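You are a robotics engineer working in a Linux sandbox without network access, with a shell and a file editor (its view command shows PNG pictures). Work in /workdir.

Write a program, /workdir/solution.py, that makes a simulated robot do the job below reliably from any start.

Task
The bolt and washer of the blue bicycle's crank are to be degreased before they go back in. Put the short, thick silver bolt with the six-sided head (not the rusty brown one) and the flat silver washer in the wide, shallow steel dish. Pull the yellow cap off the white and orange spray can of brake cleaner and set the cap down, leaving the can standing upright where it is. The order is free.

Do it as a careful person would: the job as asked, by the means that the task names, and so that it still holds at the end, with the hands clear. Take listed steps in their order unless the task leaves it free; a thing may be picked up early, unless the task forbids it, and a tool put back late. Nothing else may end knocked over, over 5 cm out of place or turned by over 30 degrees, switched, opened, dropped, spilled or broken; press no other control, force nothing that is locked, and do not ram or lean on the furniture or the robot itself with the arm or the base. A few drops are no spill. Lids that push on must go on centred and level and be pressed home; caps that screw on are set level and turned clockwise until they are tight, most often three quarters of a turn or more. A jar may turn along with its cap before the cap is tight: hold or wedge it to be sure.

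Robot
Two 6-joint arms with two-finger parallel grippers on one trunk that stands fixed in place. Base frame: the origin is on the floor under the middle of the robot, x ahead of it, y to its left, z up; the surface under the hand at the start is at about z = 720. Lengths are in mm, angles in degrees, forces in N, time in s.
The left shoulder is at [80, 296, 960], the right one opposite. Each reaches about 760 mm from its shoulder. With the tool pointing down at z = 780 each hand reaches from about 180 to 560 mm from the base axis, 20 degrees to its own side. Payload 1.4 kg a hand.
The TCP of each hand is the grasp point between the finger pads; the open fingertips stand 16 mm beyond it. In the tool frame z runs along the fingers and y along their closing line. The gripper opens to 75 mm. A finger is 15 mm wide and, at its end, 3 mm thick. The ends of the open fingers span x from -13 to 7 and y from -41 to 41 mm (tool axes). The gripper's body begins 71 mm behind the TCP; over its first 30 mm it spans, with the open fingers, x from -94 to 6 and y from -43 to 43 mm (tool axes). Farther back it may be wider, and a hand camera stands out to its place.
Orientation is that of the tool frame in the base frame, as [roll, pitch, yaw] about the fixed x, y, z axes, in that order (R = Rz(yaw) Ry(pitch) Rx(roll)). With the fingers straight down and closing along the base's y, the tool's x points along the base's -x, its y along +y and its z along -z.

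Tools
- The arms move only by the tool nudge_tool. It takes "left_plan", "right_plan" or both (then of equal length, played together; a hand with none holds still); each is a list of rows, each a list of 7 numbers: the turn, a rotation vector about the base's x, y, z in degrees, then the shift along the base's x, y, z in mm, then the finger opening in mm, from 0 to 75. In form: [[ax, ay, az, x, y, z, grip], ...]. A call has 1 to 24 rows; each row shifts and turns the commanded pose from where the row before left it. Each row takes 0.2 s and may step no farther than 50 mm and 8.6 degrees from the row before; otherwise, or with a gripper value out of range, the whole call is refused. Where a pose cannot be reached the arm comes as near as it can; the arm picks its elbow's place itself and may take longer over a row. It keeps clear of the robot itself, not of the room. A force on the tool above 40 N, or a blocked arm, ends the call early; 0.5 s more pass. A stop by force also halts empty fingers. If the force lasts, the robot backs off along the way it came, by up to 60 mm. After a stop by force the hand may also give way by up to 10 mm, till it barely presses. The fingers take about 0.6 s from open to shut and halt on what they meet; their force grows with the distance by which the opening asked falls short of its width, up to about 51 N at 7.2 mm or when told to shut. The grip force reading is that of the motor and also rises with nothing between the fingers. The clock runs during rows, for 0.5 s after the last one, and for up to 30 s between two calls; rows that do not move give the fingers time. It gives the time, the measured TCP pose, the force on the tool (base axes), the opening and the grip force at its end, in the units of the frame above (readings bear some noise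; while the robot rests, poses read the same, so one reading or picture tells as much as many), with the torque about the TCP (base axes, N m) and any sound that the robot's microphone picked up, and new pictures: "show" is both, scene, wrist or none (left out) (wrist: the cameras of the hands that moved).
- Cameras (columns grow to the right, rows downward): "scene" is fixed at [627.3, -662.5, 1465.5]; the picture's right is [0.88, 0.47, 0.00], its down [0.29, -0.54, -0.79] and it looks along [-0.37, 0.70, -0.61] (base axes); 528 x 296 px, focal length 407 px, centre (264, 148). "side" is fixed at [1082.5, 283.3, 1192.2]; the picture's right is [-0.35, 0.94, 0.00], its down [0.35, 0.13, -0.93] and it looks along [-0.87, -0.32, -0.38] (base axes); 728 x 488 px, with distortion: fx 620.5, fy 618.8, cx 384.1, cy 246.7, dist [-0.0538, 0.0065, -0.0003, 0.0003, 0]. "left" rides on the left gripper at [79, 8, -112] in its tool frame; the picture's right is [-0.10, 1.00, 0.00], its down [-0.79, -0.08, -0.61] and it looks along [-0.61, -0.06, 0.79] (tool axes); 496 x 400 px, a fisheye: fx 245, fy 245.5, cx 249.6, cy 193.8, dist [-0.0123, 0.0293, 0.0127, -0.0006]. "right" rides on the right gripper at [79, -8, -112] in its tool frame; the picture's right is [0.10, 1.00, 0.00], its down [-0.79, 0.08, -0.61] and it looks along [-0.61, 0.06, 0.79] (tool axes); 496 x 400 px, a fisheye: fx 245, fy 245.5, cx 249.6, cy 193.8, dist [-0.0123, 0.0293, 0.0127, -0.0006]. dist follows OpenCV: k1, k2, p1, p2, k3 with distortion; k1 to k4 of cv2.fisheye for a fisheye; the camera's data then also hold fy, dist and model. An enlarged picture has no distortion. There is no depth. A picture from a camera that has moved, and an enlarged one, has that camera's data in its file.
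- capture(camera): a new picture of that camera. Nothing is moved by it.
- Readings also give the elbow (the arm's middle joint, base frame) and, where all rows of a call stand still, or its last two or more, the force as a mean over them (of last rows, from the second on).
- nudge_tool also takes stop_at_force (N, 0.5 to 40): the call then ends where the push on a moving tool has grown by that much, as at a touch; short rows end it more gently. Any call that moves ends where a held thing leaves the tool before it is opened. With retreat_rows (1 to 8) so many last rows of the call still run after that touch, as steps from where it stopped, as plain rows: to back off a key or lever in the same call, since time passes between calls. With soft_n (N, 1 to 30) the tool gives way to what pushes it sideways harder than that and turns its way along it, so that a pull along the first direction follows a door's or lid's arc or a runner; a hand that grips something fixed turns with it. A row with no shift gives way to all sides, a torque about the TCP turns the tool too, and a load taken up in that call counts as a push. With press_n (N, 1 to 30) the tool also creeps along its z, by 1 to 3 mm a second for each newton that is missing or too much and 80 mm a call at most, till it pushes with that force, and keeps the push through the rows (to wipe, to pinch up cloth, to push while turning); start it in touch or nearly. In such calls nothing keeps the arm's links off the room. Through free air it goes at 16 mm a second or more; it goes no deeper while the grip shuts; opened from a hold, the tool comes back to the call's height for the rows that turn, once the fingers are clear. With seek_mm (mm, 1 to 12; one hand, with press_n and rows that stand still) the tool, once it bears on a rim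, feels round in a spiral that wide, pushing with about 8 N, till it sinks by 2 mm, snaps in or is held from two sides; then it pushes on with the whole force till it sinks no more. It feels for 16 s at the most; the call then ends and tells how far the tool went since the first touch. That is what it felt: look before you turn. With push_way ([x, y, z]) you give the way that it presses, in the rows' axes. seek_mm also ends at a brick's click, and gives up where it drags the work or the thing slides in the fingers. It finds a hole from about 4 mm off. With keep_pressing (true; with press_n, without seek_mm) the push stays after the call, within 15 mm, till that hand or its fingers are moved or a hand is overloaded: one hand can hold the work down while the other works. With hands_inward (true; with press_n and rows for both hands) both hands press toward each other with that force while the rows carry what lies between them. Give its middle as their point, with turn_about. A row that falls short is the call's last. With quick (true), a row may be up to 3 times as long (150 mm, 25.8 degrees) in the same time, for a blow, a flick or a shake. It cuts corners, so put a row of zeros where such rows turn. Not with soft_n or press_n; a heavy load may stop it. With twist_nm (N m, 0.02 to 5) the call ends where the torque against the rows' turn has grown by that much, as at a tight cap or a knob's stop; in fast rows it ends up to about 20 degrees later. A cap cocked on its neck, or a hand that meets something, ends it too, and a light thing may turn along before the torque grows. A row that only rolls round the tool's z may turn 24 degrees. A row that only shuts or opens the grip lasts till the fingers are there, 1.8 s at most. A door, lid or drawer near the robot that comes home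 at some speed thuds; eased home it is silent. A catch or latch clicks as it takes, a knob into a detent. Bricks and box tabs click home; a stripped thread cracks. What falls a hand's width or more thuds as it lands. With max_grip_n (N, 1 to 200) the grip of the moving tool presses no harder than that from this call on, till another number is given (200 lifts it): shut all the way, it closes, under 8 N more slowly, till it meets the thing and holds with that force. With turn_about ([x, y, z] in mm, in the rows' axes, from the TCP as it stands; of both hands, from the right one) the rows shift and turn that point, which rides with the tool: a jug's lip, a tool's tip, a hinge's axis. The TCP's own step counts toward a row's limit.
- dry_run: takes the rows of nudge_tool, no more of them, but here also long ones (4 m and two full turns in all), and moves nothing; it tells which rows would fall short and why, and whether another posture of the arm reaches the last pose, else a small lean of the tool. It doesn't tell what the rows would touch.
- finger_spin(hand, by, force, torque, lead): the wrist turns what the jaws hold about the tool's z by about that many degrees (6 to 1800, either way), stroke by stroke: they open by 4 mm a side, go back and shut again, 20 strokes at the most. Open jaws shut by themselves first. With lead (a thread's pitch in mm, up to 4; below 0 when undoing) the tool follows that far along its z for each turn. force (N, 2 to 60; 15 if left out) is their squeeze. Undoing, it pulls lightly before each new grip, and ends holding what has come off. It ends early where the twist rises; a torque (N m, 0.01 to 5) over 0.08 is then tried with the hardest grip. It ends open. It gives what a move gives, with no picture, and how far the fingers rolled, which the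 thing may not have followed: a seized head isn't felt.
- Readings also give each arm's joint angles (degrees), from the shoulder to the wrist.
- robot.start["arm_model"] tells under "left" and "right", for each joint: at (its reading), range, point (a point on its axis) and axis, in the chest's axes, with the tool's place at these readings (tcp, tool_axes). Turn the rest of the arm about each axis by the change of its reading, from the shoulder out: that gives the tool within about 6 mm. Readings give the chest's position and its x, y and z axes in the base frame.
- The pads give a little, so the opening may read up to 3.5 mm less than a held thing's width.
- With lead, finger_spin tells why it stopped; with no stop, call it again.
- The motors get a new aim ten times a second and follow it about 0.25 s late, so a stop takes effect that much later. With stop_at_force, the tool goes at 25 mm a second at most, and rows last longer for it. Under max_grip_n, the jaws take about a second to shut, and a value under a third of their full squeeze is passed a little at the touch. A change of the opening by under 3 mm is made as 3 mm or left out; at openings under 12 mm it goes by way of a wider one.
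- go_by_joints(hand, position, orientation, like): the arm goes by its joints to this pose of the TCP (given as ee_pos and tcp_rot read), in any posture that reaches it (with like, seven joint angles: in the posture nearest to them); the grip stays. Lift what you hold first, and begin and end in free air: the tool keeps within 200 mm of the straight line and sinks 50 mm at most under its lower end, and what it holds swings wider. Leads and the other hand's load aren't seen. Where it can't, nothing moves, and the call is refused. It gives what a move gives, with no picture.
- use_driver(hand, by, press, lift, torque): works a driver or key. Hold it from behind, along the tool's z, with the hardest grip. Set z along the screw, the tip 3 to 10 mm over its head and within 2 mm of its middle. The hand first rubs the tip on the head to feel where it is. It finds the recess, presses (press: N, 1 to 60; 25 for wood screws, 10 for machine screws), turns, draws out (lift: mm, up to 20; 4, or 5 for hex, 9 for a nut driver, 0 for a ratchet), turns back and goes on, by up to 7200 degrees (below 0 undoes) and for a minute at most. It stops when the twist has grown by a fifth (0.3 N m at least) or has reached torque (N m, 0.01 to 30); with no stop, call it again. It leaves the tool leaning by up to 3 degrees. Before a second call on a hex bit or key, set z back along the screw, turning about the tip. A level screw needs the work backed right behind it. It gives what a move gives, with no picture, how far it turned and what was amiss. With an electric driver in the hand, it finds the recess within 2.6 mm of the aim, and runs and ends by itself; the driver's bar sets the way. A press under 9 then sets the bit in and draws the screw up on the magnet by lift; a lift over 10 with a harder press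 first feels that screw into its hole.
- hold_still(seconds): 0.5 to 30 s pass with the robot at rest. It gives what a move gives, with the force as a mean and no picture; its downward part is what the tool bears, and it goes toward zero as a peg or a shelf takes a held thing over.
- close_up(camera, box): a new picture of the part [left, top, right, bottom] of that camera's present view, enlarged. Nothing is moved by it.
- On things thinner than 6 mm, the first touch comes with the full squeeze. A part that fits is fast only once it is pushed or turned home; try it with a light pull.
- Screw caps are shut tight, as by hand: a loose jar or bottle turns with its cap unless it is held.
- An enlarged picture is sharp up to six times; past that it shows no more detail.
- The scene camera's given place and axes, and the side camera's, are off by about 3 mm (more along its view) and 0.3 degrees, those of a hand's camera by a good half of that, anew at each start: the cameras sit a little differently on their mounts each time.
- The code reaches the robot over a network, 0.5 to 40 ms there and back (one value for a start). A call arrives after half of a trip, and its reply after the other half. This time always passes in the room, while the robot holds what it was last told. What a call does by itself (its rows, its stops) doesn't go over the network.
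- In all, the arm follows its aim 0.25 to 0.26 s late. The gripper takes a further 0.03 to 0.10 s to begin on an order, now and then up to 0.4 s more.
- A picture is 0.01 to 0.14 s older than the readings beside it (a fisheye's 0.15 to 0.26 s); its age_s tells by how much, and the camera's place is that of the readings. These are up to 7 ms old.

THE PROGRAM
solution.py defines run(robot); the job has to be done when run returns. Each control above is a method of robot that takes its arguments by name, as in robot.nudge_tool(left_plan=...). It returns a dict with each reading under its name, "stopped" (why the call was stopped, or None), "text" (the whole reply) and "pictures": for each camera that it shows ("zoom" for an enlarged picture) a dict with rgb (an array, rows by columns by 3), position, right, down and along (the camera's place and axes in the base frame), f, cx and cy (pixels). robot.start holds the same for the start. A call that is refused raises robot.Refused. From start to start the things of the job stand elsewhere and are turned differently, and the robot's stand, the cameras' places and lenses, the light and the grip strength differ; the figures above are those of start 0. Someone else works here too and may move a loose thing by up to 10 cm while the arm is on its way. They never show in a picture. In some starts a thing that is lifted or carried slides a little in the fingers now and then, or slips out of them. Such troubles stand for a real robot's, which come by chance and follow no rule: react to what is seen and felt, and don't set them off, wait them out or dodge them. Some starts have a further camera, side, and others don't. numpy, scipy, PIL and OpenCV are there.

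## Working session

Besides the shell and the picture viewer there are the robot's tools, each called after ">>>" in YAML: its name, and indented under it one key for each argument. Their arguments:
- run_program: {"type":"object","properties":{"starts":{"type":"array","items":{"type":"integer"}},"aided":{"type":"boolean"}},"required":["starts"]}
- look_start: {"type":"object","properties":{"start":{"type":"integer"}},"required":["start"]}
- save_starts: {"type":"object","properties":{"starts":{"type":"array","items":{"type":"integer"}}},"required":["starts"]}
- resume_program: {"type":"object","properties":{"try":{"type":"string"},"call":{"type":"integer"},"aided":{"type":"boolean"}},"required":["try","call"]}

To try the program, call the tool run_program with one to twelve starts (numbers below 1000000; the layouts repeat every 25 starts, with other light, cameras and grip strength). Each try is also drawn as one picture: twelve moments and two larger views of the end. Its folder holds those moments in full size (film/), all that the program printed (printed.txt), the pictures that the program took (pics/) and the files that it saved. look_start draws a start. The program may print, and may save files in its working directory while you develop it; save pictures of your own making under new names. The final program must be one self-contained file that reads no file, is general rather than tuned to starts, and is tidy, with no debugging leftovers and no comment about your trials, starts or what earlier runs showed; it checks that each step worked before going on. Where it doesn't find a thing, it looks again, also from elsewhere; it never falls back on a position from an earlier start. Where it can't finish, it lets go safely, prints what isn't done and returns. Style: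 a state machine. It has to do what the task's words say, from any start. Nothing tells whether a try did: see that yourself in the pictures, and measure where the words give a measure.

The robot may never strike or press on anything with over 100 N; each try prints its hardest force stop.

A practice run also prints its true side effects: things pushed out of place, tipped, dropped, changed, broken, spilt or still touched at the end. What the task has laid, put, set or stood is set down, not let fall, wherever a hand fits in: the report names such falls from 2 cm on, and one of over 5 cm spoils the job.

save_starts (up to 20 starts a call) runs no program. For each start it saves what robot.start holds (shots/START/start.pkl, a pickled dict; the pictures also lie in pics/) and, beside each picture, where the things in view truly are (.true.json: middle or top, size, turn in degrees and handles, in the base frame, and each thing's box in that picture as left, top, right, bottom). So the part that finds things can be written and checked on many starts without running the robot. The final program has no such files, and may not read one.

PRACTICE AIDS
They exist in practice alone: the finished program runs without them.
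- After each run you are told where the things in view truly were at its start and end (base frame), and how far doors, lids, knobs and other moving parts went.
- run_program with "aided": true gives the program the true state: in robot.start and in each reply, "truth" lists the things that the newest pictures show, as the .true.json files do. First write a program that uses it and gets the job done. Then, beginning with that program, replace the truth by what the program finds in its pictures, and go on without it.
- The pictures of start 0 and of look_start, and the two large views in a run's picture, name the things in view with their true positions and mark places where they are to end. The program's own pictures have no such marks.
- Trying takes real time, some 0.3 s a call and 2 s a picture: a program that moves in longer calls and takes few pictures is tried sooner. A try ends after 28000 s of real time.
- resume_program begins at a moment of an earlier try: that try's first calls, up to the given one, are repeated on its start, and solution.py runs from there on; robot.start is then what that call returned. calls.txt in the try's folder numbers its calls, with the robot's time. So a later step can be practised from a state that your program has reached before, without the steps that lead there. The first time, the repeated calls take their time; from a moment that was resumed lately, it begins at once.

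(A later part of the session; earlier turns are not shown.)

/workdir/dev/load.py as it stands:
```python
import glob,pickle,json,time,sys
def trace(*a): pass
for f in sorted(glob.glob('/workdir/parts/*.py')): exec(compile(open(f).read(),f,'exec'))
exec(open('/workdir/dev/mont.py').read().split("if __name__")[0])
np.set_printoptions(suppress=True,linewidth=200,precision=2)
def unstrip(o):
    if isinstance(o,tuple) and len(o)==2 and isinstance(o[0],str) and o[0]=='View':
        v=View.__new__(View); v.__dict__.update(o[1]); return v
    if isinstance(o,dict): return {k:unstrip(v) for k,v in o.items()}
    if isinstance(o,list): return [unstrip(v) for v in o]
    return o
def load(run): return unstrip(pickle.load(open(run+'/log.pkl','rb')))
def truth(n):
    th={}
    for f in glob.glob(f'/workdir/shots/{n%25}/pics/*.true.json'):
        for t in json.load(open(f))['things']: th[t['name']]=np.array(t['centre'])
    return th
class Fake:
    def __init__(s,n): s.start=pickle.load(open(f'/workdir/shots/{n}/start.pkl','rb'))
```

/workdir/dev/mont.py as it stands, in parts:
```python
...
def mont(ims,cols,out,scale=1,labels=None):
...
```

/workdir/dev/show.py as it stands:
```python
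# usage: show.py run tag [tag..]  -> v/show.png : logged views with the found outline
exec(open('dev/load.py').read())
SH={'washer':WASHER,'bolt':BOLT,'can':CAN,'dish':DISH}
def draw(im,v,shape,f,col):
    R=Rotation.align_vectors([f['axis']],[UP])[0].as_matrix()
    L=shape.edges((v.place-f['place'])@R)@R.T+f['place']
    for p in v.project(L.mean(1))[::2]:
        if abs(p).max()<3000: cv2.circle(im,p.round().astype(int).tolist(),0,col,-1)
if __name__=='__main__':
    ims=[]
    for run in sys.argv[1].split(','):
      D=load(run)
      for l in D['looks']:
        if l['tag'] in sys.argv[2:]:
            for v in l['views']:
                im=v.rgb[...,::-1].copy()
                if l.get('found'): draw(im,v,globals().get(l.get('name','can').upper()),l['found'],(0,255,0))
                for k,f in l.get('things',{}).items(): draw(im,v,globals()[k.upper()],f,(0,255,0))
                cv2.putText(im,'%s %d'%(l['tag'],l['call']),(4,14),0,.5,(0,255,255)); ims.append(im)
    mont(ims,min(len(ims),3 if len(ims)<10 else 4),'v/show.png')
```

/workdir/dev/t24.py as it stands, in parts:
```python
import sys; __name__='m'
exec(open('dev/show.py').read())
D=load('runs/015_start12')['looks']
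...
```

>>> run_program:
  starts: [10,8,19,23,2,5]
  aided: true

```text
start 10: the program ran to its end; ended at 403 s after 365 calls; force stops 0; side effects: none; picture: runs/016_start10/film.png
truly, at the start (base frame, mm): crank bolt middle [560.0, -112.0, 732.0], turned 152.0 degrees; parts dish middle [512.0, 266.0, 741.0], turned -111.0 degrees; 22 mm washer middle [435.0, 70.0, 721.0], turned -154.0 degrees; brake cleaner can middle [479.0, -102.0, 801.0], turned 86.0 degrees; open tin middle [330.0, -490.0, 757.0], turned -90.0 degrees; lid middle [479.0, -102.0, 873.0], turned 86.0 degrees; pedal middle [413.0, -641.0, 730.0], turned -10.0 degrees; pedal platform middle [410.0, -654.0, 730.0], turned to 0.0 degrees (shut 0.0, open 360.0)
truly, at the end (base frame, mm): crank bolt middle [538.0, 267.0, 746.0], turned -151.0 degrees; parts dish middle [512.0, 266.0, 741.0], turned -111.0 degrees; 22 mm washer middle [496.0, 267.0, 735.0], turned -124.0 degrees; brake cleaner can middle [479.0, -103.0, 801.0], turned 86.0 degrees; open tin middle [330.0, -490.0, 757.0], turned -90.0 degrees; lid middle [470.0, -220.0, 743.0], turned 4.0 degrees; pedal middle [413.0, -641.0, 730.0], turned -10.0 degrees; pedal platform middle [410.0, -654.0, 730.0], turned to 0.0 degrees (shut 0.0, open 360.0); 13 mm spanner middle [641.0, -290.0, 723.0], turned -177.0 degrees
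truly, parts that move: pedal platform turns from 0 (shut) to 360 (open) degrees: 0 at the start, 0 to 0 on the way, 0 at the end; pliers handle turns from 0 (shut) to 28 (open) degrees: 0 at the start, 0 to 0 on the way, 0 at the end; pliers handle turns from 0 (shut) to 28 (open) degrees: 0 at the start, 0 to 0 on the way, 0 at the end; pliers handle turns from 0 (shut) to 28 (open) degrees: 0 at the start, 0 to 0 on the way, 0 at the end
calls 365, robot time 403, real 654, cpu 132

start 8: the program ran to its end; ended at 304 s after 292 calls; force stops 0; side effects: none; picture: runs/016_start8/film.png
truly, at the start (base frame, mm): crank bolt middle [581.0, -46.0, 732.0], turned 147.0 degrees; parts dish middle [529.0, 179.0, 741.0], turned 96.0 degrees; 22 mm washer middle [404.0, 141.0, 721.0], turned -25.0 degrees; brake cleaner can middle [451.0, -9.0, 801.0], turned 36.0 degrees; open tin middle [380.0, -490.0, 757.0], turned -90.0 degrees; lid middle [451.0, -9.0, 873.0], turned 36.0 degrees; pedal middle [463.0, -641.0, 730.0], turned -10.0 degrees; pedal platform middle [460.0, -654.0, 730.0], turned to 0.0 degrees (shut 0.0, open 360.0)
truly, at the end (base frame, mm): crank bolt middle [514.0, 181.0, 746.0], turned 165.0 degrees; parts dish middle [529.0, 179.0, 741.0], turned 96.0 degrees; 22 mm washer middle [544.0, 178.0, 735.0], turned -60.0 degrees; brake cleaner can middle [452.0, -9.0, 801.0], turned 37.0 degrees; open tin middle [380.0, -490.0, 757.0], turned -90.0 degrees; pedal middle [463.0, -641.0, 730.0], turned -10.0 degrees; lid middle [463.0, -133.0, 743.0], turned -40.0 degrees; pedal platform middle [460.0, -654.0, 730.0], turned to 0.0 degrees (shut 0.0, open 360.0)
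truly, parts that move: pedal platform turns from 0 (shut) to 360 (open) degrees: 0 at the start, 0 to 0 on the way, 0 at the end; pliers handle turns from 0 (shut) to 28 (open) degrees: 0 at the start, 0 to 0 on the way, 0 at the end; pliers handle turns from 0 (shut) to 28 (open) degrees: 0 at the start, 0 to 0 on the way, 0 at the end; pliers handle turns from 0 (shut) to 28 (open) degrees: 0 at the start, 0 to 0 on the way, 0 at the end
calls 292, robot time 304, real 535, cpu 98

start 19: the program ran to its end; ended at 1001 s after 1265 calls; force stops 1, the hardest at 40 N; side effects: lubricant can tipped; lubricant can/cap on the floor; lubricant can was pushed out of place; picture: runs/016_start19/film.png
truly, at the start (base frame, mm): crank bolt middle [368.0, -225.0, 732.0], turned 88.0 degrees; parts dish middle [538.0, 224.0, 741.0], turned 121.0 degrees; 22 mm washer middle [562.0, 56.0, 721.0], turned -1.0 degrees; brake cleaner can middle [459.0, -43.0, 801.0], turned 17.0 degrees; lid middle [459.0, -43.0, 873.0], turned 17.0 degrees
truly, at the end (base frame, mm): crank bolt middle [553.0, 171.0, 746.0], turned 131.0 degrees; parts dish middle [534.0, 172.0, 741.0], turned 121.0 degrees; 22 mm washer middle [503.0, -68.0, 721.0], turned -54.0 degrees; brake cleaner can middle [432.0, -151.0, 753.0], turned -38.0 degrees; open tin middle [380.0, -540.0, 757.0], turned -90.0 degrees; pedal middle [463.0, -691.0, 730.0], turned -10.0 degrees; pedal platform middle [460.0, -704.0, 730.0], turned to 0.0 degrees (shut 0.0, open 360.0)
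truly, parts that move: pliers handle turns from 0 (shut) to 28 (open) degrees: 0 at the start, 0 to 0 on the way, 0 at the end; pliers handle turns from 0 (shut) to 28 (open) degrees: 0 at the start, 0 to 0 on the way, 0 at the end; pedal platform turns from 0 (shut) to 360 (open) degrees: 0 at the start, 0 to 0 on the way, 0 at the end; pliers handle turns from 0 (shut) to 28 (open) degrees: 0 at the start, 0 to 0 on the way, 0 at the end
pinch: the fingers missed the washer
approach: the washer is not where it was
pull_cap: a move was stopped: stopped in row 1 (right hand): the held thing left the tool; the commanded pose is now the measured one
recover: the left hand fell short of its place
recover: a move was stopped: stopped in row 15 (right hand): the force on the tool passed its limit at 40 N (the readings are from after the stop) (hand on the other arm); the commanded pose is now the measured one
recover: the left hand fell short of its place
approach: the right hand fell short of its place
recover: the right hand fell short of its place
pinch: the fingers missed the washer
approach: the cap is not where it was
approach: the cap is not where it was
approach: the cap is not where it was
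Not done: the washer is not in the dish
Not done: the cap is not off the can and set down
calls 1265, robot time 1001, real 1809, cpu 367

start 23: the program ran to its end; ended at 783 s after 824 calls; force stops 0; side effects: none; picture: runs/016_start23/film.png
truly, at the start (base frame, mm): crank bolt middle [463.0, -279.0, 732.0], turned 71.0 degrees; parts dish middle [429.0, 279.0, 741.0], turned 6.0 degrees; 22 mm washer middle [455.0, 143.0, 721.0], turned 119.0 degrees; brake cleaner can middle [447.0, -82.0, 801.0], turned -103.0 degrees; open tin middle [330.0, -540.0, 757.0], turned -90.0 degrees; lid middle [447.0, -82.0, 873.0], turned -103.0 degrees; pedal middle [413.0, -691.0, 730.0], turned -10.0 degrees; pedal platform middle [410.0, -704.0, 730.0], turned to 0.0 degrees (shut 0.0, open 360.0)
truly, at the end (base frame, mm): crank bolt middle [329.0, -15.0, 732.0], turned -143.0 degrees; parts dish middle [429.0, 279.0, 741.0], turned 6.0 degrees; 22 mm washer middle [406.0, 280.0, 735.0], turned 110.0 degrees; brake cleaner can middle [447.0, -83.0, 801.0], turned -102.0 degrees; open tin middle [330.0, -540.0, 757.0], turned -90.0 degrees; lid middle [406.0, -175.0, 743.0], turned 180.0 degrees; pedal middle [413.0, -691.0, 730.0], turned -10.0 degrees; pedal platform middle [410.0, -704.0, 730.0], turned to 0.0 degrees (shut 0.0, open 360.0); 13 mm spanner middle [641.0, -340.0, 723.0], turned -177.0 degrees
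truly, parts that move: pedal platform turns from 0 (shut) to 360 (open) degrees: 0 at the start, 0 to 0 on the way, 0 at the end; pliers handle turns from 0 (shut) to 28 (open) degrees: 0 at the start, 0 to 0 on the way, 0 at the end; pliers handle turns from 0 (shut) to 28 (open) degrees: 0 at the start, 0 to 0 on the way, 0 at the end; pliers handle turns from 0 (shut) to 28 (open) degrees: 0 at the start, 0 to 0 on the way, 0 at the end
pinch: the bolt is not where it was
pinch: the bolt is not where it was
approach: the bolt is not where it was
pinch: the bolt is not where it was
pinch: the bolt is not where it was
approach: the bolt is not where it was
Not done: the bolt is not in the dish
calls 824, robot time 782, real 1467, cpu 385

start 2: the program ran to its end; ended at 316 s after 309 calls; force stops 0; side effects: none; picture: runs/016_start2/film.png
truly, at the start (base frame, mm): crank bolt middle [359.0, -163.0, 732.0], turned -7.0 degrees; parts dish middle [378.0, 261.0, 741.0], turned -8.0 degrees; 22 mm washer middle [415.0, 37.0, 721.0], turned 6.0 degrees; brake cleaner can middle [416.0, -100.0, 801.0], turned 93.0 degrees; lid middle [416.0, -100.0, 873.0], turned 93.0 degrees; screwdriver middle [658.0, 160.0, 728.0], turned -152.0 degrees; pliers handle middle [627.0, -214.0, 725.0], turned to 0.0 degrees (shut 0.0, open 28.0); pliers handle middle [618.0, -270.0, 726.0], turned to 0.0 degrees (shut 0.0, open 28.0); black pliers middle [625.0, -225.0, 725.0], turned 10.0 degrees; 13 mm spanner middle [591.0, -340.0, 723.0], turned -177.0 degrees; red pliers middle [623.0, -292.0, 726.0], turned 2.0 degrees
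truly, at the end (base frame, mm): crank bolt middle [400.0, 265.0, 746.0], turned 57.0 degrees; parts dish middle [378.0, 261.0, 741.0], turned -8.0 degrees; 22 mm washer middle [362.0, 260.0, 735.0], turned 54.0 degrees; brake cleaner can middle [416.0, -100.0, 801.0], turned 93.0 degrees; open tin middle [280.0, -540.0, 757.0], turned -90.0 degrees; lid middle [409.0, -220.0, 743.0], turned 21.0 degrees; pedal middle [363.0, -691.0, 730.0], turned -10.0 degrees; 13 mm spanner middle [591.0, -340.0, 723.0], turned -177.0 degrees; pedal platform middle [360.0, -704.0, 730.0], turned to 0.0 degrees (shut 0.0, open 360.0); red pliers middle [623.0, -292.0, 726.0], turned 2.0 degrees; grease brush middle [338.0, 748.0, 726.0], turned -6.0 degrees; pliers handle middle [618.0, -270.0, 726.0], turned to 0.0 degrees (shut 0.0, open 28.0)
truly, parts that move: pliers handle turns from 0 (shut) to 28 (open) degrees: 0 at the start, 0 to 0 on the way, 0 at the end; pliers handle turns from 0 (shut) to 28 (open) degrees: 0 at the start, 0 to 0 on the way, 0 at the end; pedal platform turns from 0 (shut) to 360 (open) degrees: 0 at the start, 0 to 0 on the way, 0 at the end; pliers handle turns from 0 (shut) to 28 (open) degrees: 0 at the start, 0 to 0 on the way, 0 at the end
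calls 309, robot time 316, real 550, cpu 99

start 5: the program ran to its end; ended at 313 s after 309 calls; force stops 0; side effects: none; picture: runs/016_start5/film.png
truly, at the start (base frame, mm): crank bolt middle [458.0, -184.0, 732.0], turned -148.0 degrees; parts dish middle [482.0, 191.0, 741.0], turned -72.0 degrees; 22 mm washer middle [579.0, 36.0, 721.0], turned 146.0 degrees; brake cleaner can middle [674.0, -36.0, 801.0], turned -158.0 degrees; open tin middle [380.0, -590.0, 757.0], turned -90.0 degrees; pedal middle [463.0, -741.0, 730.0], turned -10.0 degrees; pedal platform middle [460.0, -754.0, 730.0], turned to 0.0 degrees (shut 0.0, open 360.0)
truly, at the end (base frame, mm): crank bolt middle [477.0, 177.0, 746.0], turned -113.0 degrees; parts dish middle [482.0, 191.0, 741.0], turned -72.0 degrees; 22 mm washer middle [501.0, 191.0, 735.0], turned 166.0 degrees; brake cleaner can middle [657.0, -11.0, 801.0], turned -154.0 degrees; open tin middle [380.0, -590.0, 757.0], turned -90.0 degrees; grease brush middle [438.0, 698.0, 726.0], turned -6.0 degrees
truly, parts that move: pedal platform turns from 0 (shut) to 360 (open) degrees: 0 at the start, 0 to 0 on the way, 0 at the end; pliers handle turns from 0 (shut) to 28 (open) degrees: 0 at the start, 0 to 0 on the way, 0 at the end; pliers handle turns from 0 (shut) to 28 (open) degrees: 0 at the start, 0 to 0 on the way, 0 at the end; pliers handle turns from 0 (shut) to 28 (open) degrees: 0 at the start, 0 to 0 on the way, 0 at the end
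calls 309, robot time 313, real 551, cpu 99
```

```bash
cd /workdir && grep -v -e "nudge" -e "creep" -e "locate" -e " track " -e route runs/016_start19/trace.txt | cut -c1-190 | head -120
```

```text
[0 0] STATE calibrate
[31 22] mount left [-0.4   1.96  0.88]
[31 22] mount right [ 0.31  0.   -0.81]
[31 22] STATE survey
[87 38] seek can <[461.6 -47.1 808. ] fit 0.77> 16 True
[87 38] seek dish <[542. 221. 762.] fit 0.70> 16 True
[87 38] seek washer <[ 621.2 -345.2  721. ] fit 0.35> 16 True
[87 38] seek bolt <[ 373.3 -227.3  735.5] fit 0.67> 16 True
[100 77] seek washer <[566.   53.2 721. ] fit 0.92> 16 True
[100 77] STATE choose
[100 77] STATE plan_pick
[100 77] option left 324.39 [563.15  54.59 737.11 -26.    30.     0.  ]
[100 77] option right 244.68 [561.67  52.83 736.83   4.91  35.     0.  ]
[100 77] STATE approach
[109 96] sight washer <[565.6  53.6 721. ] fit 0.95> [-0.4  0.4  0. ] 1
[113 98] sight washer <[565.6  53.2 721. ] fit 0.92> [ 0.  -0.4  0. ] 1
[113 98] STATE pinch
[121 104] sight washer <[565.6  53.2 721. ] fit 0.93> [0. 0. 0.] 1
[127 110] down [ 1.66 -0.83 -0.44  0.01  0.57 -0.13]
[128 112] TROUBLE the fingers missed the washer
[128 112] STATE recover
[147 128] STATE survey
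[206 149] seek washer <[545.6  71.6 721. ] fit 0.29> 40 True
[206 149] seek washer <[545.6  74.  721. ] fit 0.65> 16 True
[219 165] seek washer <[529.2 148.8 734. ] fit 0.13> 40 True
[219 165] seek washer <[545.2  74.4 721. ] fit 0.71> 16 True
[219 165] STATE choose
[219 165] STATE plan_pick
[219 165] option left -inf [ 545.03   74.03  736.   -114.93    0.      0.  ]
[219 165] option right 254.73 [544.97  68.84 736.43  87.65  40.     0.  ]
[219 165] STATE approach
[228 188] sight washer <[538.   73.2 721. ] fit 0.26> [-7.2 -1.2  0. ] 1
[228 188] TROUBLE the washer is not where it was
[228 188] STATE recover
[237 199] STATE survey
[297 220] seek washer <[547.2  73.2 721. ] fit 0.50> 40 True
[297 220] seek washer <[547.2  73.2 721. ] fit 0.50> 16 True
[310 236] seek washer <[547.6  73.2 721. ] fit 0.52> 40 True
[310 236] seek washer <[547.6  73.2 721. ] fit 0.52> 16 True
[326 256] seek washer <[547.6  73.2 721. ] fit 0.52> 40 True
[326 256] seek washer <[547.6  73.2 721. ] fit 0.52> 16 True
[345 277] seek washer <[547.6  73.2 721. ] fit 0.52> 40 True
[345 277] seek washer <[547.6  73.2 721. ] fit 0.52> 16 True
[345 277] STATE choose
[345 277] STATE plan_pick
[345 277] option left 318.30 [ 370.12 -222.02  753.93  -59.28   40.      0.  ]
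[345 277] option right 296.74 [ 368.51 -228.4   754.61   13.06   30.      0.  ]
[345 277] STATE approach
[353 304] sight bolt <[ 372.9 -229.   735.5] fit 0.62> [-0.35 -1.7   0.  ] 1
[357 308] sight bolt <[ 373.  -228.9  735.5] fit 0.62> [0.1 0.1 0. ] 1
[357 308] STATE pinch
[365 316] sight bolt <[ 373.6 -229.7  735.5] fit 0.56> [ 0.55 -0.8   0.  ] 1
[369 322] down [ 0.68 -0.18 -0.02  0.21 -0.19 -0.14]
[371 325] STATE carry
[373 325] destination [548.44 170.52 766.93 -15.32  40.     0.  ]
[391 339] STATE set_down
[402 350] down [ 2.15 -0.3   0.56 -0.22  0.79  0.05]
[405 355] STATE check_part
[409 355] sight bolt <[558.2 168.2 748.5] fit 0.56> [ 1.45 -0.35  0.52] 2
[409 355] STATE choose
[409 355] STATE plan_cap
[409 355] option left 295.23 [459.42 -36.37 820.   -76.    78.     0.  ] [463.66 -53.35 891.26 104.    50.     0.  ]
[409 355] option right 294.98 [460.04 -53.96 820.    80.    78.     0.  ] [ 463.08  -36.73  891.26 -100.     50.      0.  ]
[409 355] STATE approach_can
[420 390] STATE hold_can
[422 393] aim left True <[462.6 -47.1 808. ] fit 0.71> [ 0. -1.  0.]
[429 399] aim left True <[462.6 -47.1 808. ] fit 0.70> [ 0. -1.  0.]
[438 409] STATE grip_cap
[440 410] aim right True <[462.6 -46.1 808. ] fit 0.78> [0. 1. 0.]
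[448 418] aim right True <[462.6 -45.1 808. ] fit 0.76> [0. 2. 0.]
[457 428] STATE pull_cap
[469 440] pulled 10.50 [ 8.15 12.54 33.55]
[470 441] TROUBLE a move was stopped: stopped in row 1 (right hand): the held thing left the tool; the commanded pose is now the measured one
[470 441] STATE recover
[474 449] TROUBLE the left hand fell short of its place
[474 449] STATE recover
[481 462] TROUBLE a move was stopped: stopped in row 15 (right hand): the force on the tool passed its limit at 40 N (the readings are from after the stop) (hand on the other arm); the comma
[481 462] STATE recover
[491 486] TROUBLE the left hand fell short of its place
[491 486] STATE recover
[499 493] STATE survey
[559 513] seek can <[502.  -80.2 808. ] fit 0.38> 16 True
[559 513] seek washer <[545.6  74.8 721. ] fit 0.80> 40 True
[572 528] seek can <[500.2 -93.7 808. ] fit 0.37> 16 True
[589 538] seek can <[500.2 -93.7 808. ] fit 0.37> 16 True
[609 548] seek can <[500.2 -93.7 808. ] fit 0.37> 16 True
[609 548] STATE choose
[609 548] STATE plan_pick
[609 548] option left -inf [ 545.43   74.43  736.   -114.88    0.      0.  ]
[609 548] option right 255.61 [545.33  68.09 735.91  87.66  45.     0.  ]
[609 548] STATE approach
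[615 561] TROUBLE the right hand fell short of its place
[615 561] STATE recover
[621 566] TROUBLE the right hand fell short of its place
[621 566] STATE recover
[632 576] STATE survey
[685 596] seek can <[241.3 157.8 808. ] fit 0.34> 16 False
[685 596] seek washer <[544.8  76.4 721. ] fit 0.90> 40 False
[685 596] seek cap <[ 461.  -112.7  753. ][ 0.71 -0.71  0.  ] fit 0.45> 40 False
[698 617] seek can <[ 354.7 -388.5  808. ] fit 0.28> 16 False
[714 627] seek can <[ 354.7 -388.5  808. ] fit 0.28> 16 False
[734 637] seek can <[ 664.3 -292.2  808. ] fit 0.30> 16 False
[734 637] STATE choose
[734 637] STATE plan_pick
[734 637] option left -inf [ 544.63   76.03  736.   -114.76    0.      0.  ]
[734 637] option right 252.77 [544.54  69.69 735.91  87.82  45.     0.  ]
[734 637] STATE approach
[742 649] sight washer <[543.6  74.8 721. ] fit 0.96> [-1.2 -1.6  0. ] 1
[746 651] sight washer <[540.8  70.  721. ] fit 0.93> [-2.8 -4.8  0. ] 1
[746 651] STATE pinch
[753 656] sight washer <[543.6  75.6 721. ] fit 0.79> [2.8 5.6 0. ] 1
[761 664] down [ 2.88  3.21 -0.55  0.41  1.75 -0.7 ]
[762 665] TROUBLE the fingers missed the washer
[762 665] STATE recover
[781 683] STATE survey
[838 703] seek can <[ 354.7 -387.6  808. ] fit 0.27> 16 False
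[851 713] seek can <[ 425.8 -169.8  808. ] fit 0.22> 16 False
[867 723] seek can <[ 354.7 -388.5  808. ] fit 0.27> 16 False
[886 732] seek can <[ 354.7 -388.5  808. ] fit 0.27> 16 False
[886 732] STATE choose
```

View /workdir/runs/016_start19/film.png

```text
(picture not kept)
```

```bash
cd /workdir && cat /tmp/tr.py; python3 /tmp/tr.py runs/016_start19 | grep -e washer -e dish -e can -e lid | head -60; awk '{n=substr($1,2)+0} n>=113 && n<=135' runs/016_start19/trace.txt | cut -c1-200
```

```text
exec(open('dev/load.py').read())
for r in sys.argv[1].split(','):
    D=load(r); last={}
    print(r)
    for c,t in D['truth']:
        items=t if isinstance(t,list) else None
        if isinstance(t,dict):
            items=[x for v in t.values() for x in (v['things'] if isinstance(v,dict) and 'things' in v else v)]
        for x in items:
            p=np.array(x['centre'])
            if x['name'] not in last or np.linalg.norm(p-last[x['name']])>4:
                if x['name'] in last: print(c,x['name'],last[x['name']],'->',p, x.get('size'))
                last[x['name']]=p
128 22 mm washer [562.  56. 721.] -> [541.  77. 721.] [22.0, 19.0, 2.0]
136 parts dish [538. 224. 741.] -> [537. 216. 741.] [150.0, 146.0, 42.0]
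137 parts dish [537. 216. 741.] -> [537. 211. 741.] [150.0, 146.0, 42.0]
138 parts dish [537. 211. 741.] -> [534. 172. 741.] [150.0, 146.0, 42.0]
469 lid [459. -43. 873.] -> [469. -30. 902.] [66.0, 66.0, 46.0]
470 lid [469. -30. 902.] -> [452. -51. 874.] [66.0, 66.0, 46.0]
472 brake cleaner can [459. -43. 801.] -> [485. -62. 832.] [66.0, 66.0, 162.0]
472 lid [452. -51. 874.] -> [469. -61. 905.] [66.0, 66.0, 46.0]
473 brake cleaner can [485. -62. 832.] -> [498. -74. 801.] [66.0, 66.0, 162.0]
473 lid [469. -61. 905.] -> [500. -95. 872.] [66.0, 66.0, 46.0]
615 brake cleaner can [498. -74. 801.] -> [505. -73. 803.] [66.0, 66.0, 162.0]
615 lid [500. -95. 872.] -> [516. -89. 874.] [66.0, 66.0, 46.0]
620 brake cleaner can [505. -73. 803.] -> [498. -76. 801.] [66.0, 66.0, 162.0]
620 lid [516. -89. 874.] -> [511. -93. 872.] [66.0, 66.0, 46.0]
627 brake cleaner can [498. -76. 801.] -> [ 434. -153.  753.] [66.0, 66.0, 162.0]
627 lid [511. -93. 872.] -> [ 362. -263.  762.] [66.0, 66.0, 46.0]
762 22 mm washer [541.  77. 721.] -> [503. -68. 721.] [22.0, 19.0, 2.0]
[113 98] sight washer <[565.6  53.2 721. ] fit 0.92> [ 0.  -0.4  0. ] 1
[113 98] STATE pinch
[113 98] creep left [ -4.56   0.19 -28.85] [ 0.46  0.67 -0.21]
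[114 100]    nudge left 3 [558.6  55.9 768.1] F [ 6.5 -2.8 -0.4] w 38.10 g 0.10 
[114 100] creep left [ -1.7   -0.05 -19.05] [ 0.5   0.76 -0.11]
[115 101]    nudge left 3 [558.1  55.2 762.2] F [-0.1  0.   1.4] w 38.10 g 0.10 
[115 101] creep left [ -1.24   0.62 -13.13] [ 0.5   0.76 -0.01]
[116 102]    nudge left 2 [556.3  55.9 755.4] F [0.8 0.3 2. ] w 38.10 g 0.00 
[116 102] creep left [ 0.53 -0.11 -6.31] [ 0.43  0.57 -0.01]
[117 103]    nudge left 2 [556.3  55.8 754.6] F [0.3 0.5 2.8] w 38.10 g 0.10 
[117 103] creep left [ 0.53 -0.02 -5.5 ] [ 0.43  0.57 -0.01]
[118 104]    nudge left 2 [556.1  55.9 752.9] F [0.5 0.8 2.3] w 38.10 g 0.20 
[118 104] creep left [ 0.73 -0.13 -3.83] [ 0.5   0.76 -0.01]
[119 104]    nudge left 2 [556.   56.1 749.8] F [-0.9  1.   2.5] w 38.10 g 0.10 
[119 104] creep left [ 0.81 -0.35 -0.7 ] [ 0.43  0.57 -0.01]
[120 104] locate left True [561.43  54.39 751.79] [-0.5  -0.56 -0.02] [-0.01 -0.07  0.  ]
[121 104] sight washer <[565.6  53.2 721. ] fit 0.93> [0. 0. 0.] 1
[121 104] creep left [  1.32   0.2  -14.68] [ 0.44  0.64 -0.01]
[122 106]    nudge left 2 [555.1  56.5 742.6] F [-3.   2.   0.8] w 38.10 g 0.10 
[122 106] creep left [ 2.18 -0.24 -7.44] [ 0.34  0.36 -0.01]
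[123 107]    nudge left 2 [555.4  56.7 738.1] F [-6.1  2.3  2.3] w 38.10 g 0.00 
[123 107] creep left [ 1.86 -0.48 -2.91] [ 0.16  0.1  -0.06]
[124 108]    nudge left 2 [556.2  56.  735.7] F [-5.9  3.5  1.4] w 38.10 g 0.20 
[124 108] creep left [ 1.03  0.19 -0.51] [0.16 0.1  0.04]
[125 108]    nudge left 2 [558.1  55.2 734.9] F [-3.6  0.8  1.6] w 38.10 g 0.20 
[125 108] creep left [-0.87  0.95  0.27] [ 0.31  0.26 -0.01]
[126 110]    nudge left 2 [558.7  54.9 734.8] F [-1.9  1.2  2.8] w 38.10 g 0.00 
[126 110] creep left [-1.47  1.24  0.35] [ 0.37  0.45 -0.01]
[127 110]    nudge left 2 [558.9  55.3 734.7] F [0.4 0.5 3.9] w 38.10 g 0.20 
[127 110] creep left [-1.66  0.83  0.44] [ 0.37  0.45 -0.01]
[127 110] down [ 1.66 -0.83 -0.44  0.01  0.57 -0.13]
[128 112]    nudge left 3 [560.6  54.4 734.5] F [ 0.2 -0.5  3.3] w 0.00 g 45.40 
[128 112] TROUBLE the fingers missed the washer
[128 112] STATE recover
[129 113]    nudge left 4 [560.6  54.4 734.5] F [-0.5  0.7  2.7] w 0.00 g 46.30 
[130 114]    nudge right 2 [ 288.3 -401.6  991. ] F [ 0.4 -0.2  0.3] w 75.10 g 0.20 
[131 115]    nudge left 3 [560.6  54.3 735.1] F [0.3 0.6 0.2] w 0.00 g 46.30 
[132 116]    nudge left 3 [560.6  54.3 735.1] F [ 0.  -0.2  0. ] w 38.10 g 0.20 
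[133 118]    nudge left 8 [557.   56.6 773.5] F [ 0.1 -0.6 -2.7] w 38.10 g 0.00 
[134 118] locate left True [561.56  53.88 774.33] [-0.78 -0.83 -1.08] [ 0.15  0.06 -0.07]
[135 118] track can <[462.6 -47.1 808. ] fit 0.63> 1.04
[135 118] track dish <[542. 222. 762.] fit 0.78> 1.30
[135 118] route left 18 0 [[562.0, 54.0, 774.0, -26.0, 30.0, -0.0], [290.0, 400.0, 985.0, 0.0, 5.0, 0.0]]
```

```bash
cd /workdir && awk '{n=substr($1,2)+0} n>=448 && n<=492' runs/016_start19/trace.txt | cut -c1-260
```

```text
[448 418] locate right True [474.21 -91.41 889.66] [ 0.01 -0.28 -0.68] [ 0.16  0.14 -0.09]
[448 418] aim right True <[462.6 -45.1 808. ] fit 0.76> [0. 2. 0.]
[448 418] creep right [-9.55 38.06  1.61] [ 0.36 -0.23  0.11]
[449 419]    nudge right 3 [463.  -73.7 896.8] F [ 4.9  0.1 -0.8] w 75.10 g 0.00 
[449 419] creep right [-7.65 29.65  1.05] [ 0.39 -0.24  0.09]
[450 420]    nudge right 3 [461.3 -65.4 898.5] F [ 6.2  0.4 -0.3] w 75.10 g 0.10 
[450 420] creep right [-6.05 21.69 -0.24] [ 0.31 -0.27  0.08]
[451 421]    nudge right 3 [458.8 -57.7 899. ] F [ 3.8 -0.1 -0.6] w 75.10 g 0.10 
[451 421] creep right [-3.67 14.32 -0.37] [ 0.21 -0.3  -0.02]
[452 422]    nudge right 3 [457.6 -51.7 899.4] F [ 5.9 -0.5 -0.5] w 75.10 g 0.10 
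[452 422] creep right [-2.56  8.58 -0.48] [ 0.21 -0.37 -0.01]
[453 423]    nudge right 2 [454.8 -51.4 898.3] F [-5.8 -0.5 -2.1] w 75.10 g 0.00 
[453 423] creep right [0.21 8.34 0.78] [ 0.2  -0.51  0.44]
[454 424]    nudge right 2 [455.5 -48.9 900.2] F [-1.5 -0.8 -1.2] w 75.10 g 0.00 
[454 424] creep right [-0.52  5.91 -0.96] [ 0.04 -0.22  0.32]
[455 425]    nudge right 2 [454.5 -46.1 901.4] F [-2.7 -1.4 -2.2] w 75.10 g 0.00 
[455 425] creep right [ 0.44  3.22 -2.09] [ 0.1  -0.34  0.16]
[456 426]    nudge right 2 [455.4 -42.  903.3] F [-3.1 -1.5 -0.7] w 75.10 g 0.10 
[456 426] creep right [-0.51 -0.75 -3.73] [-0.01 -0.11  0.16]
[457 428]    nudge right 3 [454.9 -42.4 903.3] F [0.  0.  0.1] w 64.60 g 60.10 
[457 428] STATE pull_cap
[458 429]    nudge left 4 [456.9 -34.  813.5] F [0.1 2.2 4.5] w 65.30 g 59.70 
[459 430]    nudge right 3 [455.1 -42.7 904.8] F [-3.6  0.  -5. ] w 64.60 g 60.10 
[460 431]    nudge left 3 [457.  -33.8 813.1] F [-1.9  1.1  4.1] w 65.30 g 60.20 
[461 432]    nudge right 2 [455.1 -42.  905.1] F [ 5.  -0.4 -2.7] w 64.60 g 60.60 
[462 433]    nudge left 3 [456.7 -33.8 812.5] F [-2.1 -0.2  7.7] w 65.30 g 59.90 
[463 434]    nudge right 2 [455.2 -42.4 905.4] F [-1.4  0.  -6. ] w 64.60 g 60.00 
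[464 435]    nudge left 3 [456.5 -34.  812.1] F [-2.2  1.   8.4] w 65.30 g 58.90 
[465 436]    nudge right 2 [455.1 -41.6 905.9] F [ 2.2 -0.8 -5.4] w 64.60 g 60.50 
[466 437]    nudge left 3 [456.5 -33.7 811.7] F [-2.3  2.2 10.4] w 65.30 g 59.50 
[467 438]    nudge right 2 [455.2 -41.7 906.2] F [-2.   0.  -8.2] w 64.60 g 60.90 
[468 439]    nudge left 3 [456.3 -33.6 810.8] F [ 0.7  0.5 10.9] w 65.30 g 60.10 
[469 440]    nudge right 2 [462.4 -30.4 938. ] F [ 4.9  0.6 -0.9] w 66.00 g 0.20  heard: pop
[469 440] pulled 10.50 [ 8.15 12.54 33.55]
[470 441]    nudge right 11 [463.  -28.9 945.4] F [ 1.  -0.6  1.4] w 0.00 g 45.30 stopped in row 1 (right hand): the held thing left the tool; the commanded pose is now the measured one stopped in row 1 (right hand): the held thing left the tool; the commanded
[470 441] TROUBLE a move was stopped: stopped in row 1 (right hand): the held thing left the tool; the commanded pose is now the measured one
[470 441] STATE recover
[471 442]    nudge right 4 [463.  -28.9 945.4] F [1.1 0.5 0.3] w 0.00 g 45.70 
[472 445]    nudge left 10 [482.5 -50.9 846.2] F [-3.8  1.5 -2.3] w 65.30 g 59.60 
[473 446]    nudge left 3 [491.9 -56.  866.3] F [-0.1 -0.3 -3. ] w 75.10 g 0.00 
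[474 449]    nudge left 10 [513.6 -19.5 924.2] F [-3.  -0.6 -0.9] w 75.10 g 0.10 
[474 449] TROUBLE the left hand fell short of its place
[474 449] STATE recover
[475 450]    nudge right 4 [464.4 -26.  948. ] F [-0.2  0.4  0.3] w 0.00 g 44.80 
[476 451]    nudge left 2 [513.6 -19.5 924.3] F [-3.  -0.1 -0.7] w 75.10 g 0.10 
[477 452]    nudge right 2 [465.5 -25.4 948.1] F [2.5 0.1 1.3] w 0.00 g 45.30 
[478 458]    nudge right 3 [481.5 -22.1 954.7] F [1.5 2.1 0.2] w 62.60 g 0.20 
[479 458] locate right True [488.79 -29.99 947.99] [-3.51  1.91  4.32] [-0.4  -0.39 -0.95]
[480 458] track can <[450.6 -56.1 808. ] fit 0.04> 0.66
[480 458] track elsewhere can <[545.  -33.8 808. ] fit 0.20> <[552.  -28.8 808. ] fit 0.17> 1.14
[480 458] track dish <[538. 170. 762.] fit 0.55> 2.00
[480 458] route right 18 0 [[489.0, -30.0, 948.0, 104.0, 56.0, -11.0], [290.0, -400.0, 985.0, -0.0, 5.0, -0.0]]
[481 462]    nudge right 23 [ 407.4 -104.7 1003. ] F [-2.7  1.7 -4.3] w 64.90 g 0.20 stopped in row 15 (right hand): the force on the tool passed its limit at 40 N (the readings are from after the stop) (hand on the other arm); the commanded pose is now the me
[481 462] TROUBLE a move was stopped: stopped in row 15 (right hand): the force on the tool passed its limit at 40 N (the readings are from after the stop) (hand on the other arm); the commanded pose is now the measured one
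[481 462] STATE recover
[482 468]    nudge right 4 [ 406.9 -105.8 1001.9] F [-1.2  3.1 -2.7] w 64.90 g 0.00 
[483 471]    nudge left 14 [ 399.3 -149.   962.4] F [ 0.7 14.7 -6.9] w 75.50 g 1.80 
[484 473]    nudge right 6 [ 374.2 -160.6  991.4] F [-6.3 -3.9  4.4] w 64.90 g 0.00 
[485 473] locate right True [ 382.3  -169.42  980.04] [ 6.73 -3.49 -2.08] [0.25 0.37 0.74]
[486 473] track can <[454.6 -33.1 808. ] fit 0.15> 2.00
[486 473] track elsewhere can <[502.7 -77.  808. ] fit 0.57> <[498.7 -80.  808. ] fit 0.49> 2.00
[486 473] track dish <[538. 169. 762.] fit 0.63> 1.83
[486 473] route right 18 500 [[382.0, -169.0, 980.0, 65.0, 38.0, -2.0], [394.0, -184.0, 981.0, 59.0, 25.0, -2.0], [290.0, -400.0, 985.0, -0.0, 5.0, -0.0]]
[487 478]    nudge right 17 [ 283.3 -416.6  980.4] F [-2.6  1.4 -1.5] w 74.50 g 0.10 
[488 478] locate left False [ 351.28 -188.27  988.92] [0. 0. 0.] [ 0. -0.  0.]
[489 478] track can <[503.7 -77.  808. ] fit 0.51> 1.00
[489 478] track dish <[538. 169. 762.] fit 0.82> 1.00
[489 478] route left 18 0 [[351.0, -188.0, 989.0, -116.0, 99.0, 15.0], [290.0, 400.0, 985.0, 0.0, 5.0, 0.0]]
[490 484]    nudge left 24 [ 218.8  168.7 1013.6] F [-2.5 -2.2 -4.3] w 75.10 g 0.10 
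[491 486]    nudge left 9 [ 207.2  322.2 1016.5] F [-1.8 -3.3 -1.8] w 75.10 g 0.00 
[491 486] TROUBLE the left hand fell short of its place
[491 486] STATE recover
[492 487]    nudge right 4 [ 283.6 -416.8  980.7] F [-2.   1.6 -0.2] w 74.50 g 0.00 
```

```bash
cd /workdir && python3 /tmp/tr.py runs/016_start5 | grep -e can -e lid | head -20; grep -e "aim " -e option -e pulled -e "check can" -e "sight cap" -e "track can" runs/016_start5/trace.txt | tail -22 | cut -c1-170; echo; grep -e sight -e TROUBLE -e option -e seek -e destination runs/016_start23/trace.txt | cut -c1-150 | head -50; grep -n "^47[01]\b" runs/016_start19/calls.txt | cut -c1-300
```

```text
261 lid [674. -36. 873.] -> [678. -37. 903.] [66.0, 66.0, 46.0]
262 brake cleaner can [674. -36. 801.] -> [658. -10. 801.] [66.0, 66.0, 162.0]
262 lid [678. -37. 903.] -> [644.   6. 897.] [66.0, 66.0, 46.0]
263 lid [644.   6. 897.] -> [654.  23. 909.] [66.0, 66.0, 46.0]
278 lid [654.  23. 909.] -> [624.  86. 886.] [66.0, 66.0, 46.0]
281 lid [624.  86. 886.] -> [569.  16. 829.] [66.0, 66.0, 46.0]
284 lid [569.  16. 829.] -> [538. -23. 800.] [66.0, 66.0, 46.0]
287 lid [538. -23. 800.] -> [537. -22. 792.] [66.0, 66.0, 46.0]
288 lid [537. -22. 792.] -> [538. -23. 784.] [66.0, 66.0, 46.0]
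289 lid [538. -23. 784.] -> [538. -24. 776.] [66.0, 66.0, 46.0]
290 lid [538. -24. 776.] -> [538. -24. 769.] [66.0, 66.0, 46.0]
291 lid [538. -24. 769.] -> [538. -24. 764.] [66.0, 66.0, 46.0]
294 lid [538. -24. 764.] -> [540. -25. 760.] [66.0, 66.0, 46.0]
300 lid [540. -25. 760.] -> [521.   6. 743.] [66.0, 66.0, 46.0]
[207 181] option left 199.84 [671.53 -20.66 820.   -68.    78.     0.  ] [673.92 -38.34 883.87  84.    85.     0.  ]
[207 181] option right 203.81 [673.34 -37.86 820.    80.    78.     0.  ] [672.   -20.07 883.87 -72.    85.     0.  ]
[210 210] track can <[674.9 -30.  808. ] fit 0.75> 2.00
[213 213] track can <[674.9 -33.  808. ] fit 0.76> 1.65
[217 216] track can <[672.9 -30.  808. ] fit 0.67> 1.59
[220 218] track can <[674.9 -28.  808. ] fit 0.67> 1.57
[222 220] aim right True <[675.9 -28.  808. ] fit 0.70> [3. 2. 0.]
[230 228] aim right True <[674.9 -32.  808. ] fit 0.70> [ 2. -2.  0.]
[241 240] aim left False <[675.9 -35.  806. ] fit 0.74> [ 1. -3. -2.]
[249 248] aim left False <[672.9 -32.  800. ] fit 0.79> [-2.  0. -8.]
[261 262] pulled 4.50 [ 7.2  -2.07 30.55]
[268 272] track can <[670.9 -20.  808. ] fit 0.03> 1.04
[271 274] track can <[660.9 -20.  808. ] fit 0.10> 1.11
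[274 277] track can <[662.9 -25.  808. ] fit 0.10> 1.13
[277 280] track can <[662.5  -4.1 808. ] fit 0.19> 0.21
[280 283] track can <[659.5 -10.1 808. ] fit 0.40> 1.28
[283 285] track can <[658.5  -7.1 808. ] fit 0.43> 1.85
[286 287] track can <[658.5  -7.1 808. ] fit 0.51> 1.57
[304 306] track can <[657.5  -5.1 808. ] fit 0.55> 1.68
[307 308] track can <[657.5  -5.1 808. ] fit 0.46> 2.00
[308 308] sight cap <[522.1  10.6 743. ] fit 0.85> [-18.    32.4  -17.66] 1
[308 308] check can <[657.5  -5.1 808. ] fit 0.47> 2.00

[82 38] seek can <[444.7 -85.8 808. ] fit 0.85> 16 True
[82 38] seek dish <[429. 277. 762.] fit 0.63> 16 True
[82 38] seek washer <[454.  140.8 721. ] fit 0.89> 16 True
[82 38] seek bolt <[ 463.7 -281.7  735.5] fit 0.71> 16 True
[82 38] option left 329.62 [453.8  140.88 736.89 -22.03  10.     0.  ]
[82 38] option right 257.18 [451.11 137.56 736.83  48.2   35.     0.  ]
[91 77] sight washer <[454.4 140.8 721. ] fit 0.95> [0.4 0.  0. ] 1
[95 79] sight washer <[454.  140.8 721. ] fit 0.93> [-0.4  0.   0. ] 1
[103 85] sight washer <[454.  140.8 721. ] fit 0.91> [0. 0. 0.] 1
[115 97] destination [409.62 277.09 749.97  -3.62  10.     0.  ]
[140 119] sight washer <[404.4 278.6 734. ] fit 0.96> [-5.6   0.4  -1.17] 2
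[140 119] option left -inf [ 464.34 -281.31  753.5  -145.25    0.      0.  ]
[140 119] option right 264.72 [ 461.69 -281.84  754.39    2.56   10.      0.  ]
[152 131] sight bolt <[ 463.8 -281.6  735.5] fit 0.68> [0.1 0.1 0. ] 1
[156 134] sight bolt <[ 463.5 -281.5  735.5] fit 0.61> [-0.35  0.1   0.  ] 1
[164 142] sight bolt <[ 464.  -281.4  735.5] fit 0.59> [0.55 0.1  0.  ] 1
[172 150] destination [339.08  18.96 754.39  48.57  10.     0.  ]
[203 177] sight bolt <[327.5 -17.2 728.5][ 0.  0. -1.] fit 0.67> [-12.   -36.25  -4.54] 2
[203 177] option left 329.29 [325.57 -14.94 738.64 -49.88  15.     0.  ]
[203 177] option right 264.64 [325.87 -18.88 738.39  46.58  10.     0.  ]
[217 217] sight bolt <[328.5 -17.5 728.5][ 0.  0. -1.] fit 0.51> [ 1.   -0.35  0.  ] 1
[221 220] sight bolt <[328.1 -17.4 728.5][ 0.  0. -1.] fit 0.58> [-0.35  0.1   0.  ] 1
[229 227] sight bolt <[328.1 -17.4 735.5] fit 0.00> [0. 0. 7.] 1
[229 227] TROUBLE the bolt is not where it was
[297 262] seek bolt <[327.6 -16.5 728.5][ 0. -0. -1.] fit 0.63> 40 True
[297 262] option left 328.38 [325.33 -14.66 738.64 -39.81  15.     0.  ]
[297 262] option right 264.64 [326.01 -18.24 738.39  46.63  10.     0.  ]
[305 301] sight bolt <[328.6 -17.3 728.5][ 0.  0. -1.] fit 0.52> [ 1.  -0.8  0. ] 1
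[309 304] sight bolt <[327.8 -17.2 728.5][ 0.  0. -1.] fit 0.60> [-0.8  0.1  0. ] 1
[317 312] sight bolt <[327.8 -17.2 735.5] fit 0.00> [0. 0. 7.] 1
[317 312] TROUBLE the bolt is not where it was
[386 347] seek bolt <[327.5 -16.7 728.5][ 0.  0. -1.] fit 0.60> 40 True
[386 347] option left 328.37 [325.18 -14.81 738.64 -39.84  15.     0.  ]
[386 347] option right 264.64 [325.86 -18.39 738.39  46.63  10.     0.  ]
[394 386] sight bolt <[329.4 -18.4 728.5][ 0.  0. -1.] fit 0.53> [ 1.9 -1.7  0. ] 1
[398 389] sight bolt <[320.9  -9.7 735.5] fit 0.40> [-8.45  8.65  7.  ] 1
[398 389] TROUBLE the bolt is not where it was
[466 423] seek bolt <[328.1 -16.  728.5][ 0. -0. -1.] fit 0.62> 40 True
[466 423] option left 328.37 [325.78 -14.11 738.64 -39.71  15.     0.  ]
[466 423] option right 264.64 [326.46 -17.69 738.39  46.63  10.     0.  ]
[474 462] sight bolt <[328.6 -17.7 728.5][ 0.  0. -1.] fit 0.51> [ 0.55 -1.7   0.  ] 1
[478 465] sight bolt <[327.8 -17.1 728.5][ 0.  0. -1.] fit 0.59> [-0.8   0.55  0.  ] 1
[486 472] sight bolt <[327.8 -17.1 735.5] fit 0.00> [0. 0. 7.] 1
[486 472] TROUBLE the bolt is not where it was
[551 506] seek bolt <[329.5 -17.3 728.5][ 0.  0. -1.] fit 0.52> 40 True
[551 506] option left 328.36 [327.28 -15.47 738.64 -39.67  15.     0.  ]
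[551 506] option right 264.65 [327.95 -19.03 738.39  46.34  10.     0.  ]
[559 545] sight bolt <[328.7 -17.7 728.5][ 0.  0. -1.] fit 0.52> [-0.8  -0.35  0.  ] 1
[563 548] sight bolt <[327.9 -17.1 728.5][ 0.  0. -1.] fit 0.59> [-0.8   0.55  0.  ] 1
[571 556] sight bolt <[327.9 -17.1 735.5] fit 0.00> [0. 0. 7.] 1
470:470 441.0 s nudge_tool
471:471 442.3 s nudge_tool
```

```bash
cd /workdir && python3 /tmp/tr.py runs/016_start23 | grep -e bolt | head -20; awk '{n=substr($1,2)+0} n>=186 && n<=203' runs/016_start23/trace.txt | cut -c1-170; cat > dev/show2.py <<'E'
import sys; __name__='m'
exec(open('dev/show.py').read())
run,tags,lo,hi=sys.argv[1],sys.argv[2].split(','),int(sys.argv[3]),int(sys.argv[4]); ims=[]
for l in load(run)['looks']:
    if l['tag'] in tags and lo<=l['call']<=hi:
        for v in l['views']:
            im=v.rgb[...,::-1].copy()
            if l.get('found'): draw(im,v,globals().get(l.get('name','can').upper()),l['found'],(0,255,0))
            for k,f in l.get('things',{}).items(): draw(im,v,globals()[k.upper()],f,(0,255,0))
            cv2.putText(im,'%s %d'%(l['tag'],l['call']),(4,14),0,.5,(0,255,255)); ims.append(im)
mont(ims,min(len(ims),3 if len(ims)<10 else 4),'v/show.png')
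E
python3 dev/show2.py runs/016_start23 sight 160 230
```

```text
170 crank bolt [ 463. -279.  732.] -> [ 459. -279.  761.] [19.0, 19.0, 24.0]
173 crank bolt [ 459. -279.  761.] -> [ 381. -211.  763.] [19.0, 19.0, 24.0]
176 crank bolt [ 381. -211.  763.] -> [ 305. -139.  767.] [19.0, 19.0, 24.0]
179 crank bolt [ 305. -139.  767.] -> [306. -26. 775.] [19.0, 19.0, 24.0]
182 crank bolt [306. -26. 775.] -> [342.  25. 780.] [19.0, 19.0, 24.0]
185 crank bolt [342.  25. 780.] -> [343.  25. 775.] [19.0, 19.0, 24.0]
186 crank bolt [343.  25. 775.] -> [343.  26. 767.] [19.0, 19.0, 24.0]
187 crank bolt [343.  26. 767.] -> [342.  25. 759.] [19.0, 19.0, 24.0]
188 crank bolt [342.  25. 759.] -> [343.  24. 751.] [19.0, 19.0, 24.0]
189 crank bolt [343.  24. 751.] -> [342.  24. 745.] [19.0, 19.0, 24.0]
191 crank bolt [342.  24. 745.] -> [342.  24. 739.] [19.0, 19.0, 24.0]
193 crank bolt [342.  24. 739.] -> [341.  22. 732.] [19.0, 19.0, 24.0]
198 crank bolt [341.  22. 732.] -> [329. -15. 732.] [19.0, 19.0, 24.0]
[186 163]    nudge right 3 [343.3  23.1 789.6] F [0.  0.9 0.9] w 12.90 g 49.70 
[186 163] creep right [ -0.46  -2.43 -34.11] [-0.72  0.1  -0.61]
[187 164]    nudge right 3 [342.6  21.9 781. ] F [-0.2  0.2  1. ] w 12.90 g 49.90 
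[187 164] creep right [  0.12  -1.17 -25.49] [-0.64  0.04 -0.61]
[188 165]    nudge right 3 [343.   21.7 772.9] F [ 0.6 -0.3  1.4] w 12.90 g 50.10 
[188 165] creep right [ -0.38  -0.92 -17.38] [-0.72  0.1  -0.51]
[189 166]    nudge right 3 [342.2  21.  766.9] F [-0.1  0.8  2.1] w 12.90 g 49.50 
[189 166] creep right [  0.34  -0.17 -11.37] [-0.72  0.1  -0.51]
[190 167]    nudge right 2 [342.5  20.8 763.8] F [-1.1  0.5  1.7] w 12.90 g 50.30 
[190 167] creep right [ 0.    0.04 -8.27] [-0.72  0.1  -0.51]
[191 168]    nudge right 2 [342.4  21.3 761.4] F [0.3 0.3 2.1] w 12.90 g 49.80 
[191 168] creep right [ 0.08 -0.44 -5.86] [-0.72  0.1  -0.51]
[192 169]    nudge right 2 [342.1  20.  758. ] F [-0.2  0.5  1. ] w 12.90 g 50.30 
[192 169] creep right [ 0.32  0.88 -2.45] [-0.64  0.04 -0.41]
[193 170]    nudge right 2 [341.7  19.1 754.6] F [-2.5 -2.3  2.5] w 12.90 g 50.10 
[193 170] creep right [0.67 1.82 0.97] [-0.33 -0.21 -0.4 ]
[194 171]    nudge right 2 [341.7  19.1 754.5] F [-3.1 -2.4  2.9] w 12.90 g 50.10 
[194 171] creep right [0.67 1.82 1.07] [-0.33 -0.21 -0.4 ]
[195 172]    nudge right 2 [341.6  19.3 754.4] F [-3.7 -4.5  4.2] w 12.90 g 50.10 
[195 172] creep right [0.77 1.62 1.18] [-0.17 -0.33 -0.4 ]
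[196 172]    nudge right 2 [341.6  19.5 754.3] F [-4.8 -4.9  5.3] w 12.90 g 49.60 
[196 172] creep right [0.78 1.42 1.29] [-0.01 -0.46 -0.39]
[196 172] down [-0.78 -1.42 -1.29  0.39 -0.29  0.35]
[197 174]    nudge right 3 [341.4  19.3 754.9] F [-1.2 -0.6  0.5] w 12.90 g 49.80 
[198 175]    nudge right 3 [341.2  19.1 755. ] F [-1.3 -0.8  1.2] w 37.60 g 0.00 
[199 177]    nudge right 8 [339.   15.8 806. ] F [ 0.3  0.2 -1.5] w 37.60 g 0.10 
[199 177] STATE check_part
[200 177] locate right True [335.19  13.91 804.59] [ 0.02 -0.2  -0.26] [-0.2   0.03 -0.13]
[201 177] track can <[447.7 -85.8 808. ] fit 0.74> 1.57
[201 177] track dish <[426. 277. 762.] fit 0.69> 1.00
[203 177] sight bolt <[327.5 -17.2 728.5][ 0.  0. -1.] fit 0.67> [-12.   -36.25  -4.54] 2
[203 177] STATE choose
[203 177] STATE plan_pick
[203 177] option left 329.29 [325.57 -14.94 738.64 -49.88  15.     0.  ]
[203 177] option right 264.64 [325.87 -18.88 738.39  46.58  10.     0.  ]
[203 177] STATE approach
[203 177] route right 18 500 [[335.0, 14.0, 805.0, 49.0, 8.0, 0.0], [332.0, -84.0, 888.0, 24.0, 12.0, 0.0], [290.0, -400.0, 985.0, -0.0, 5.0, -0.0]]
```

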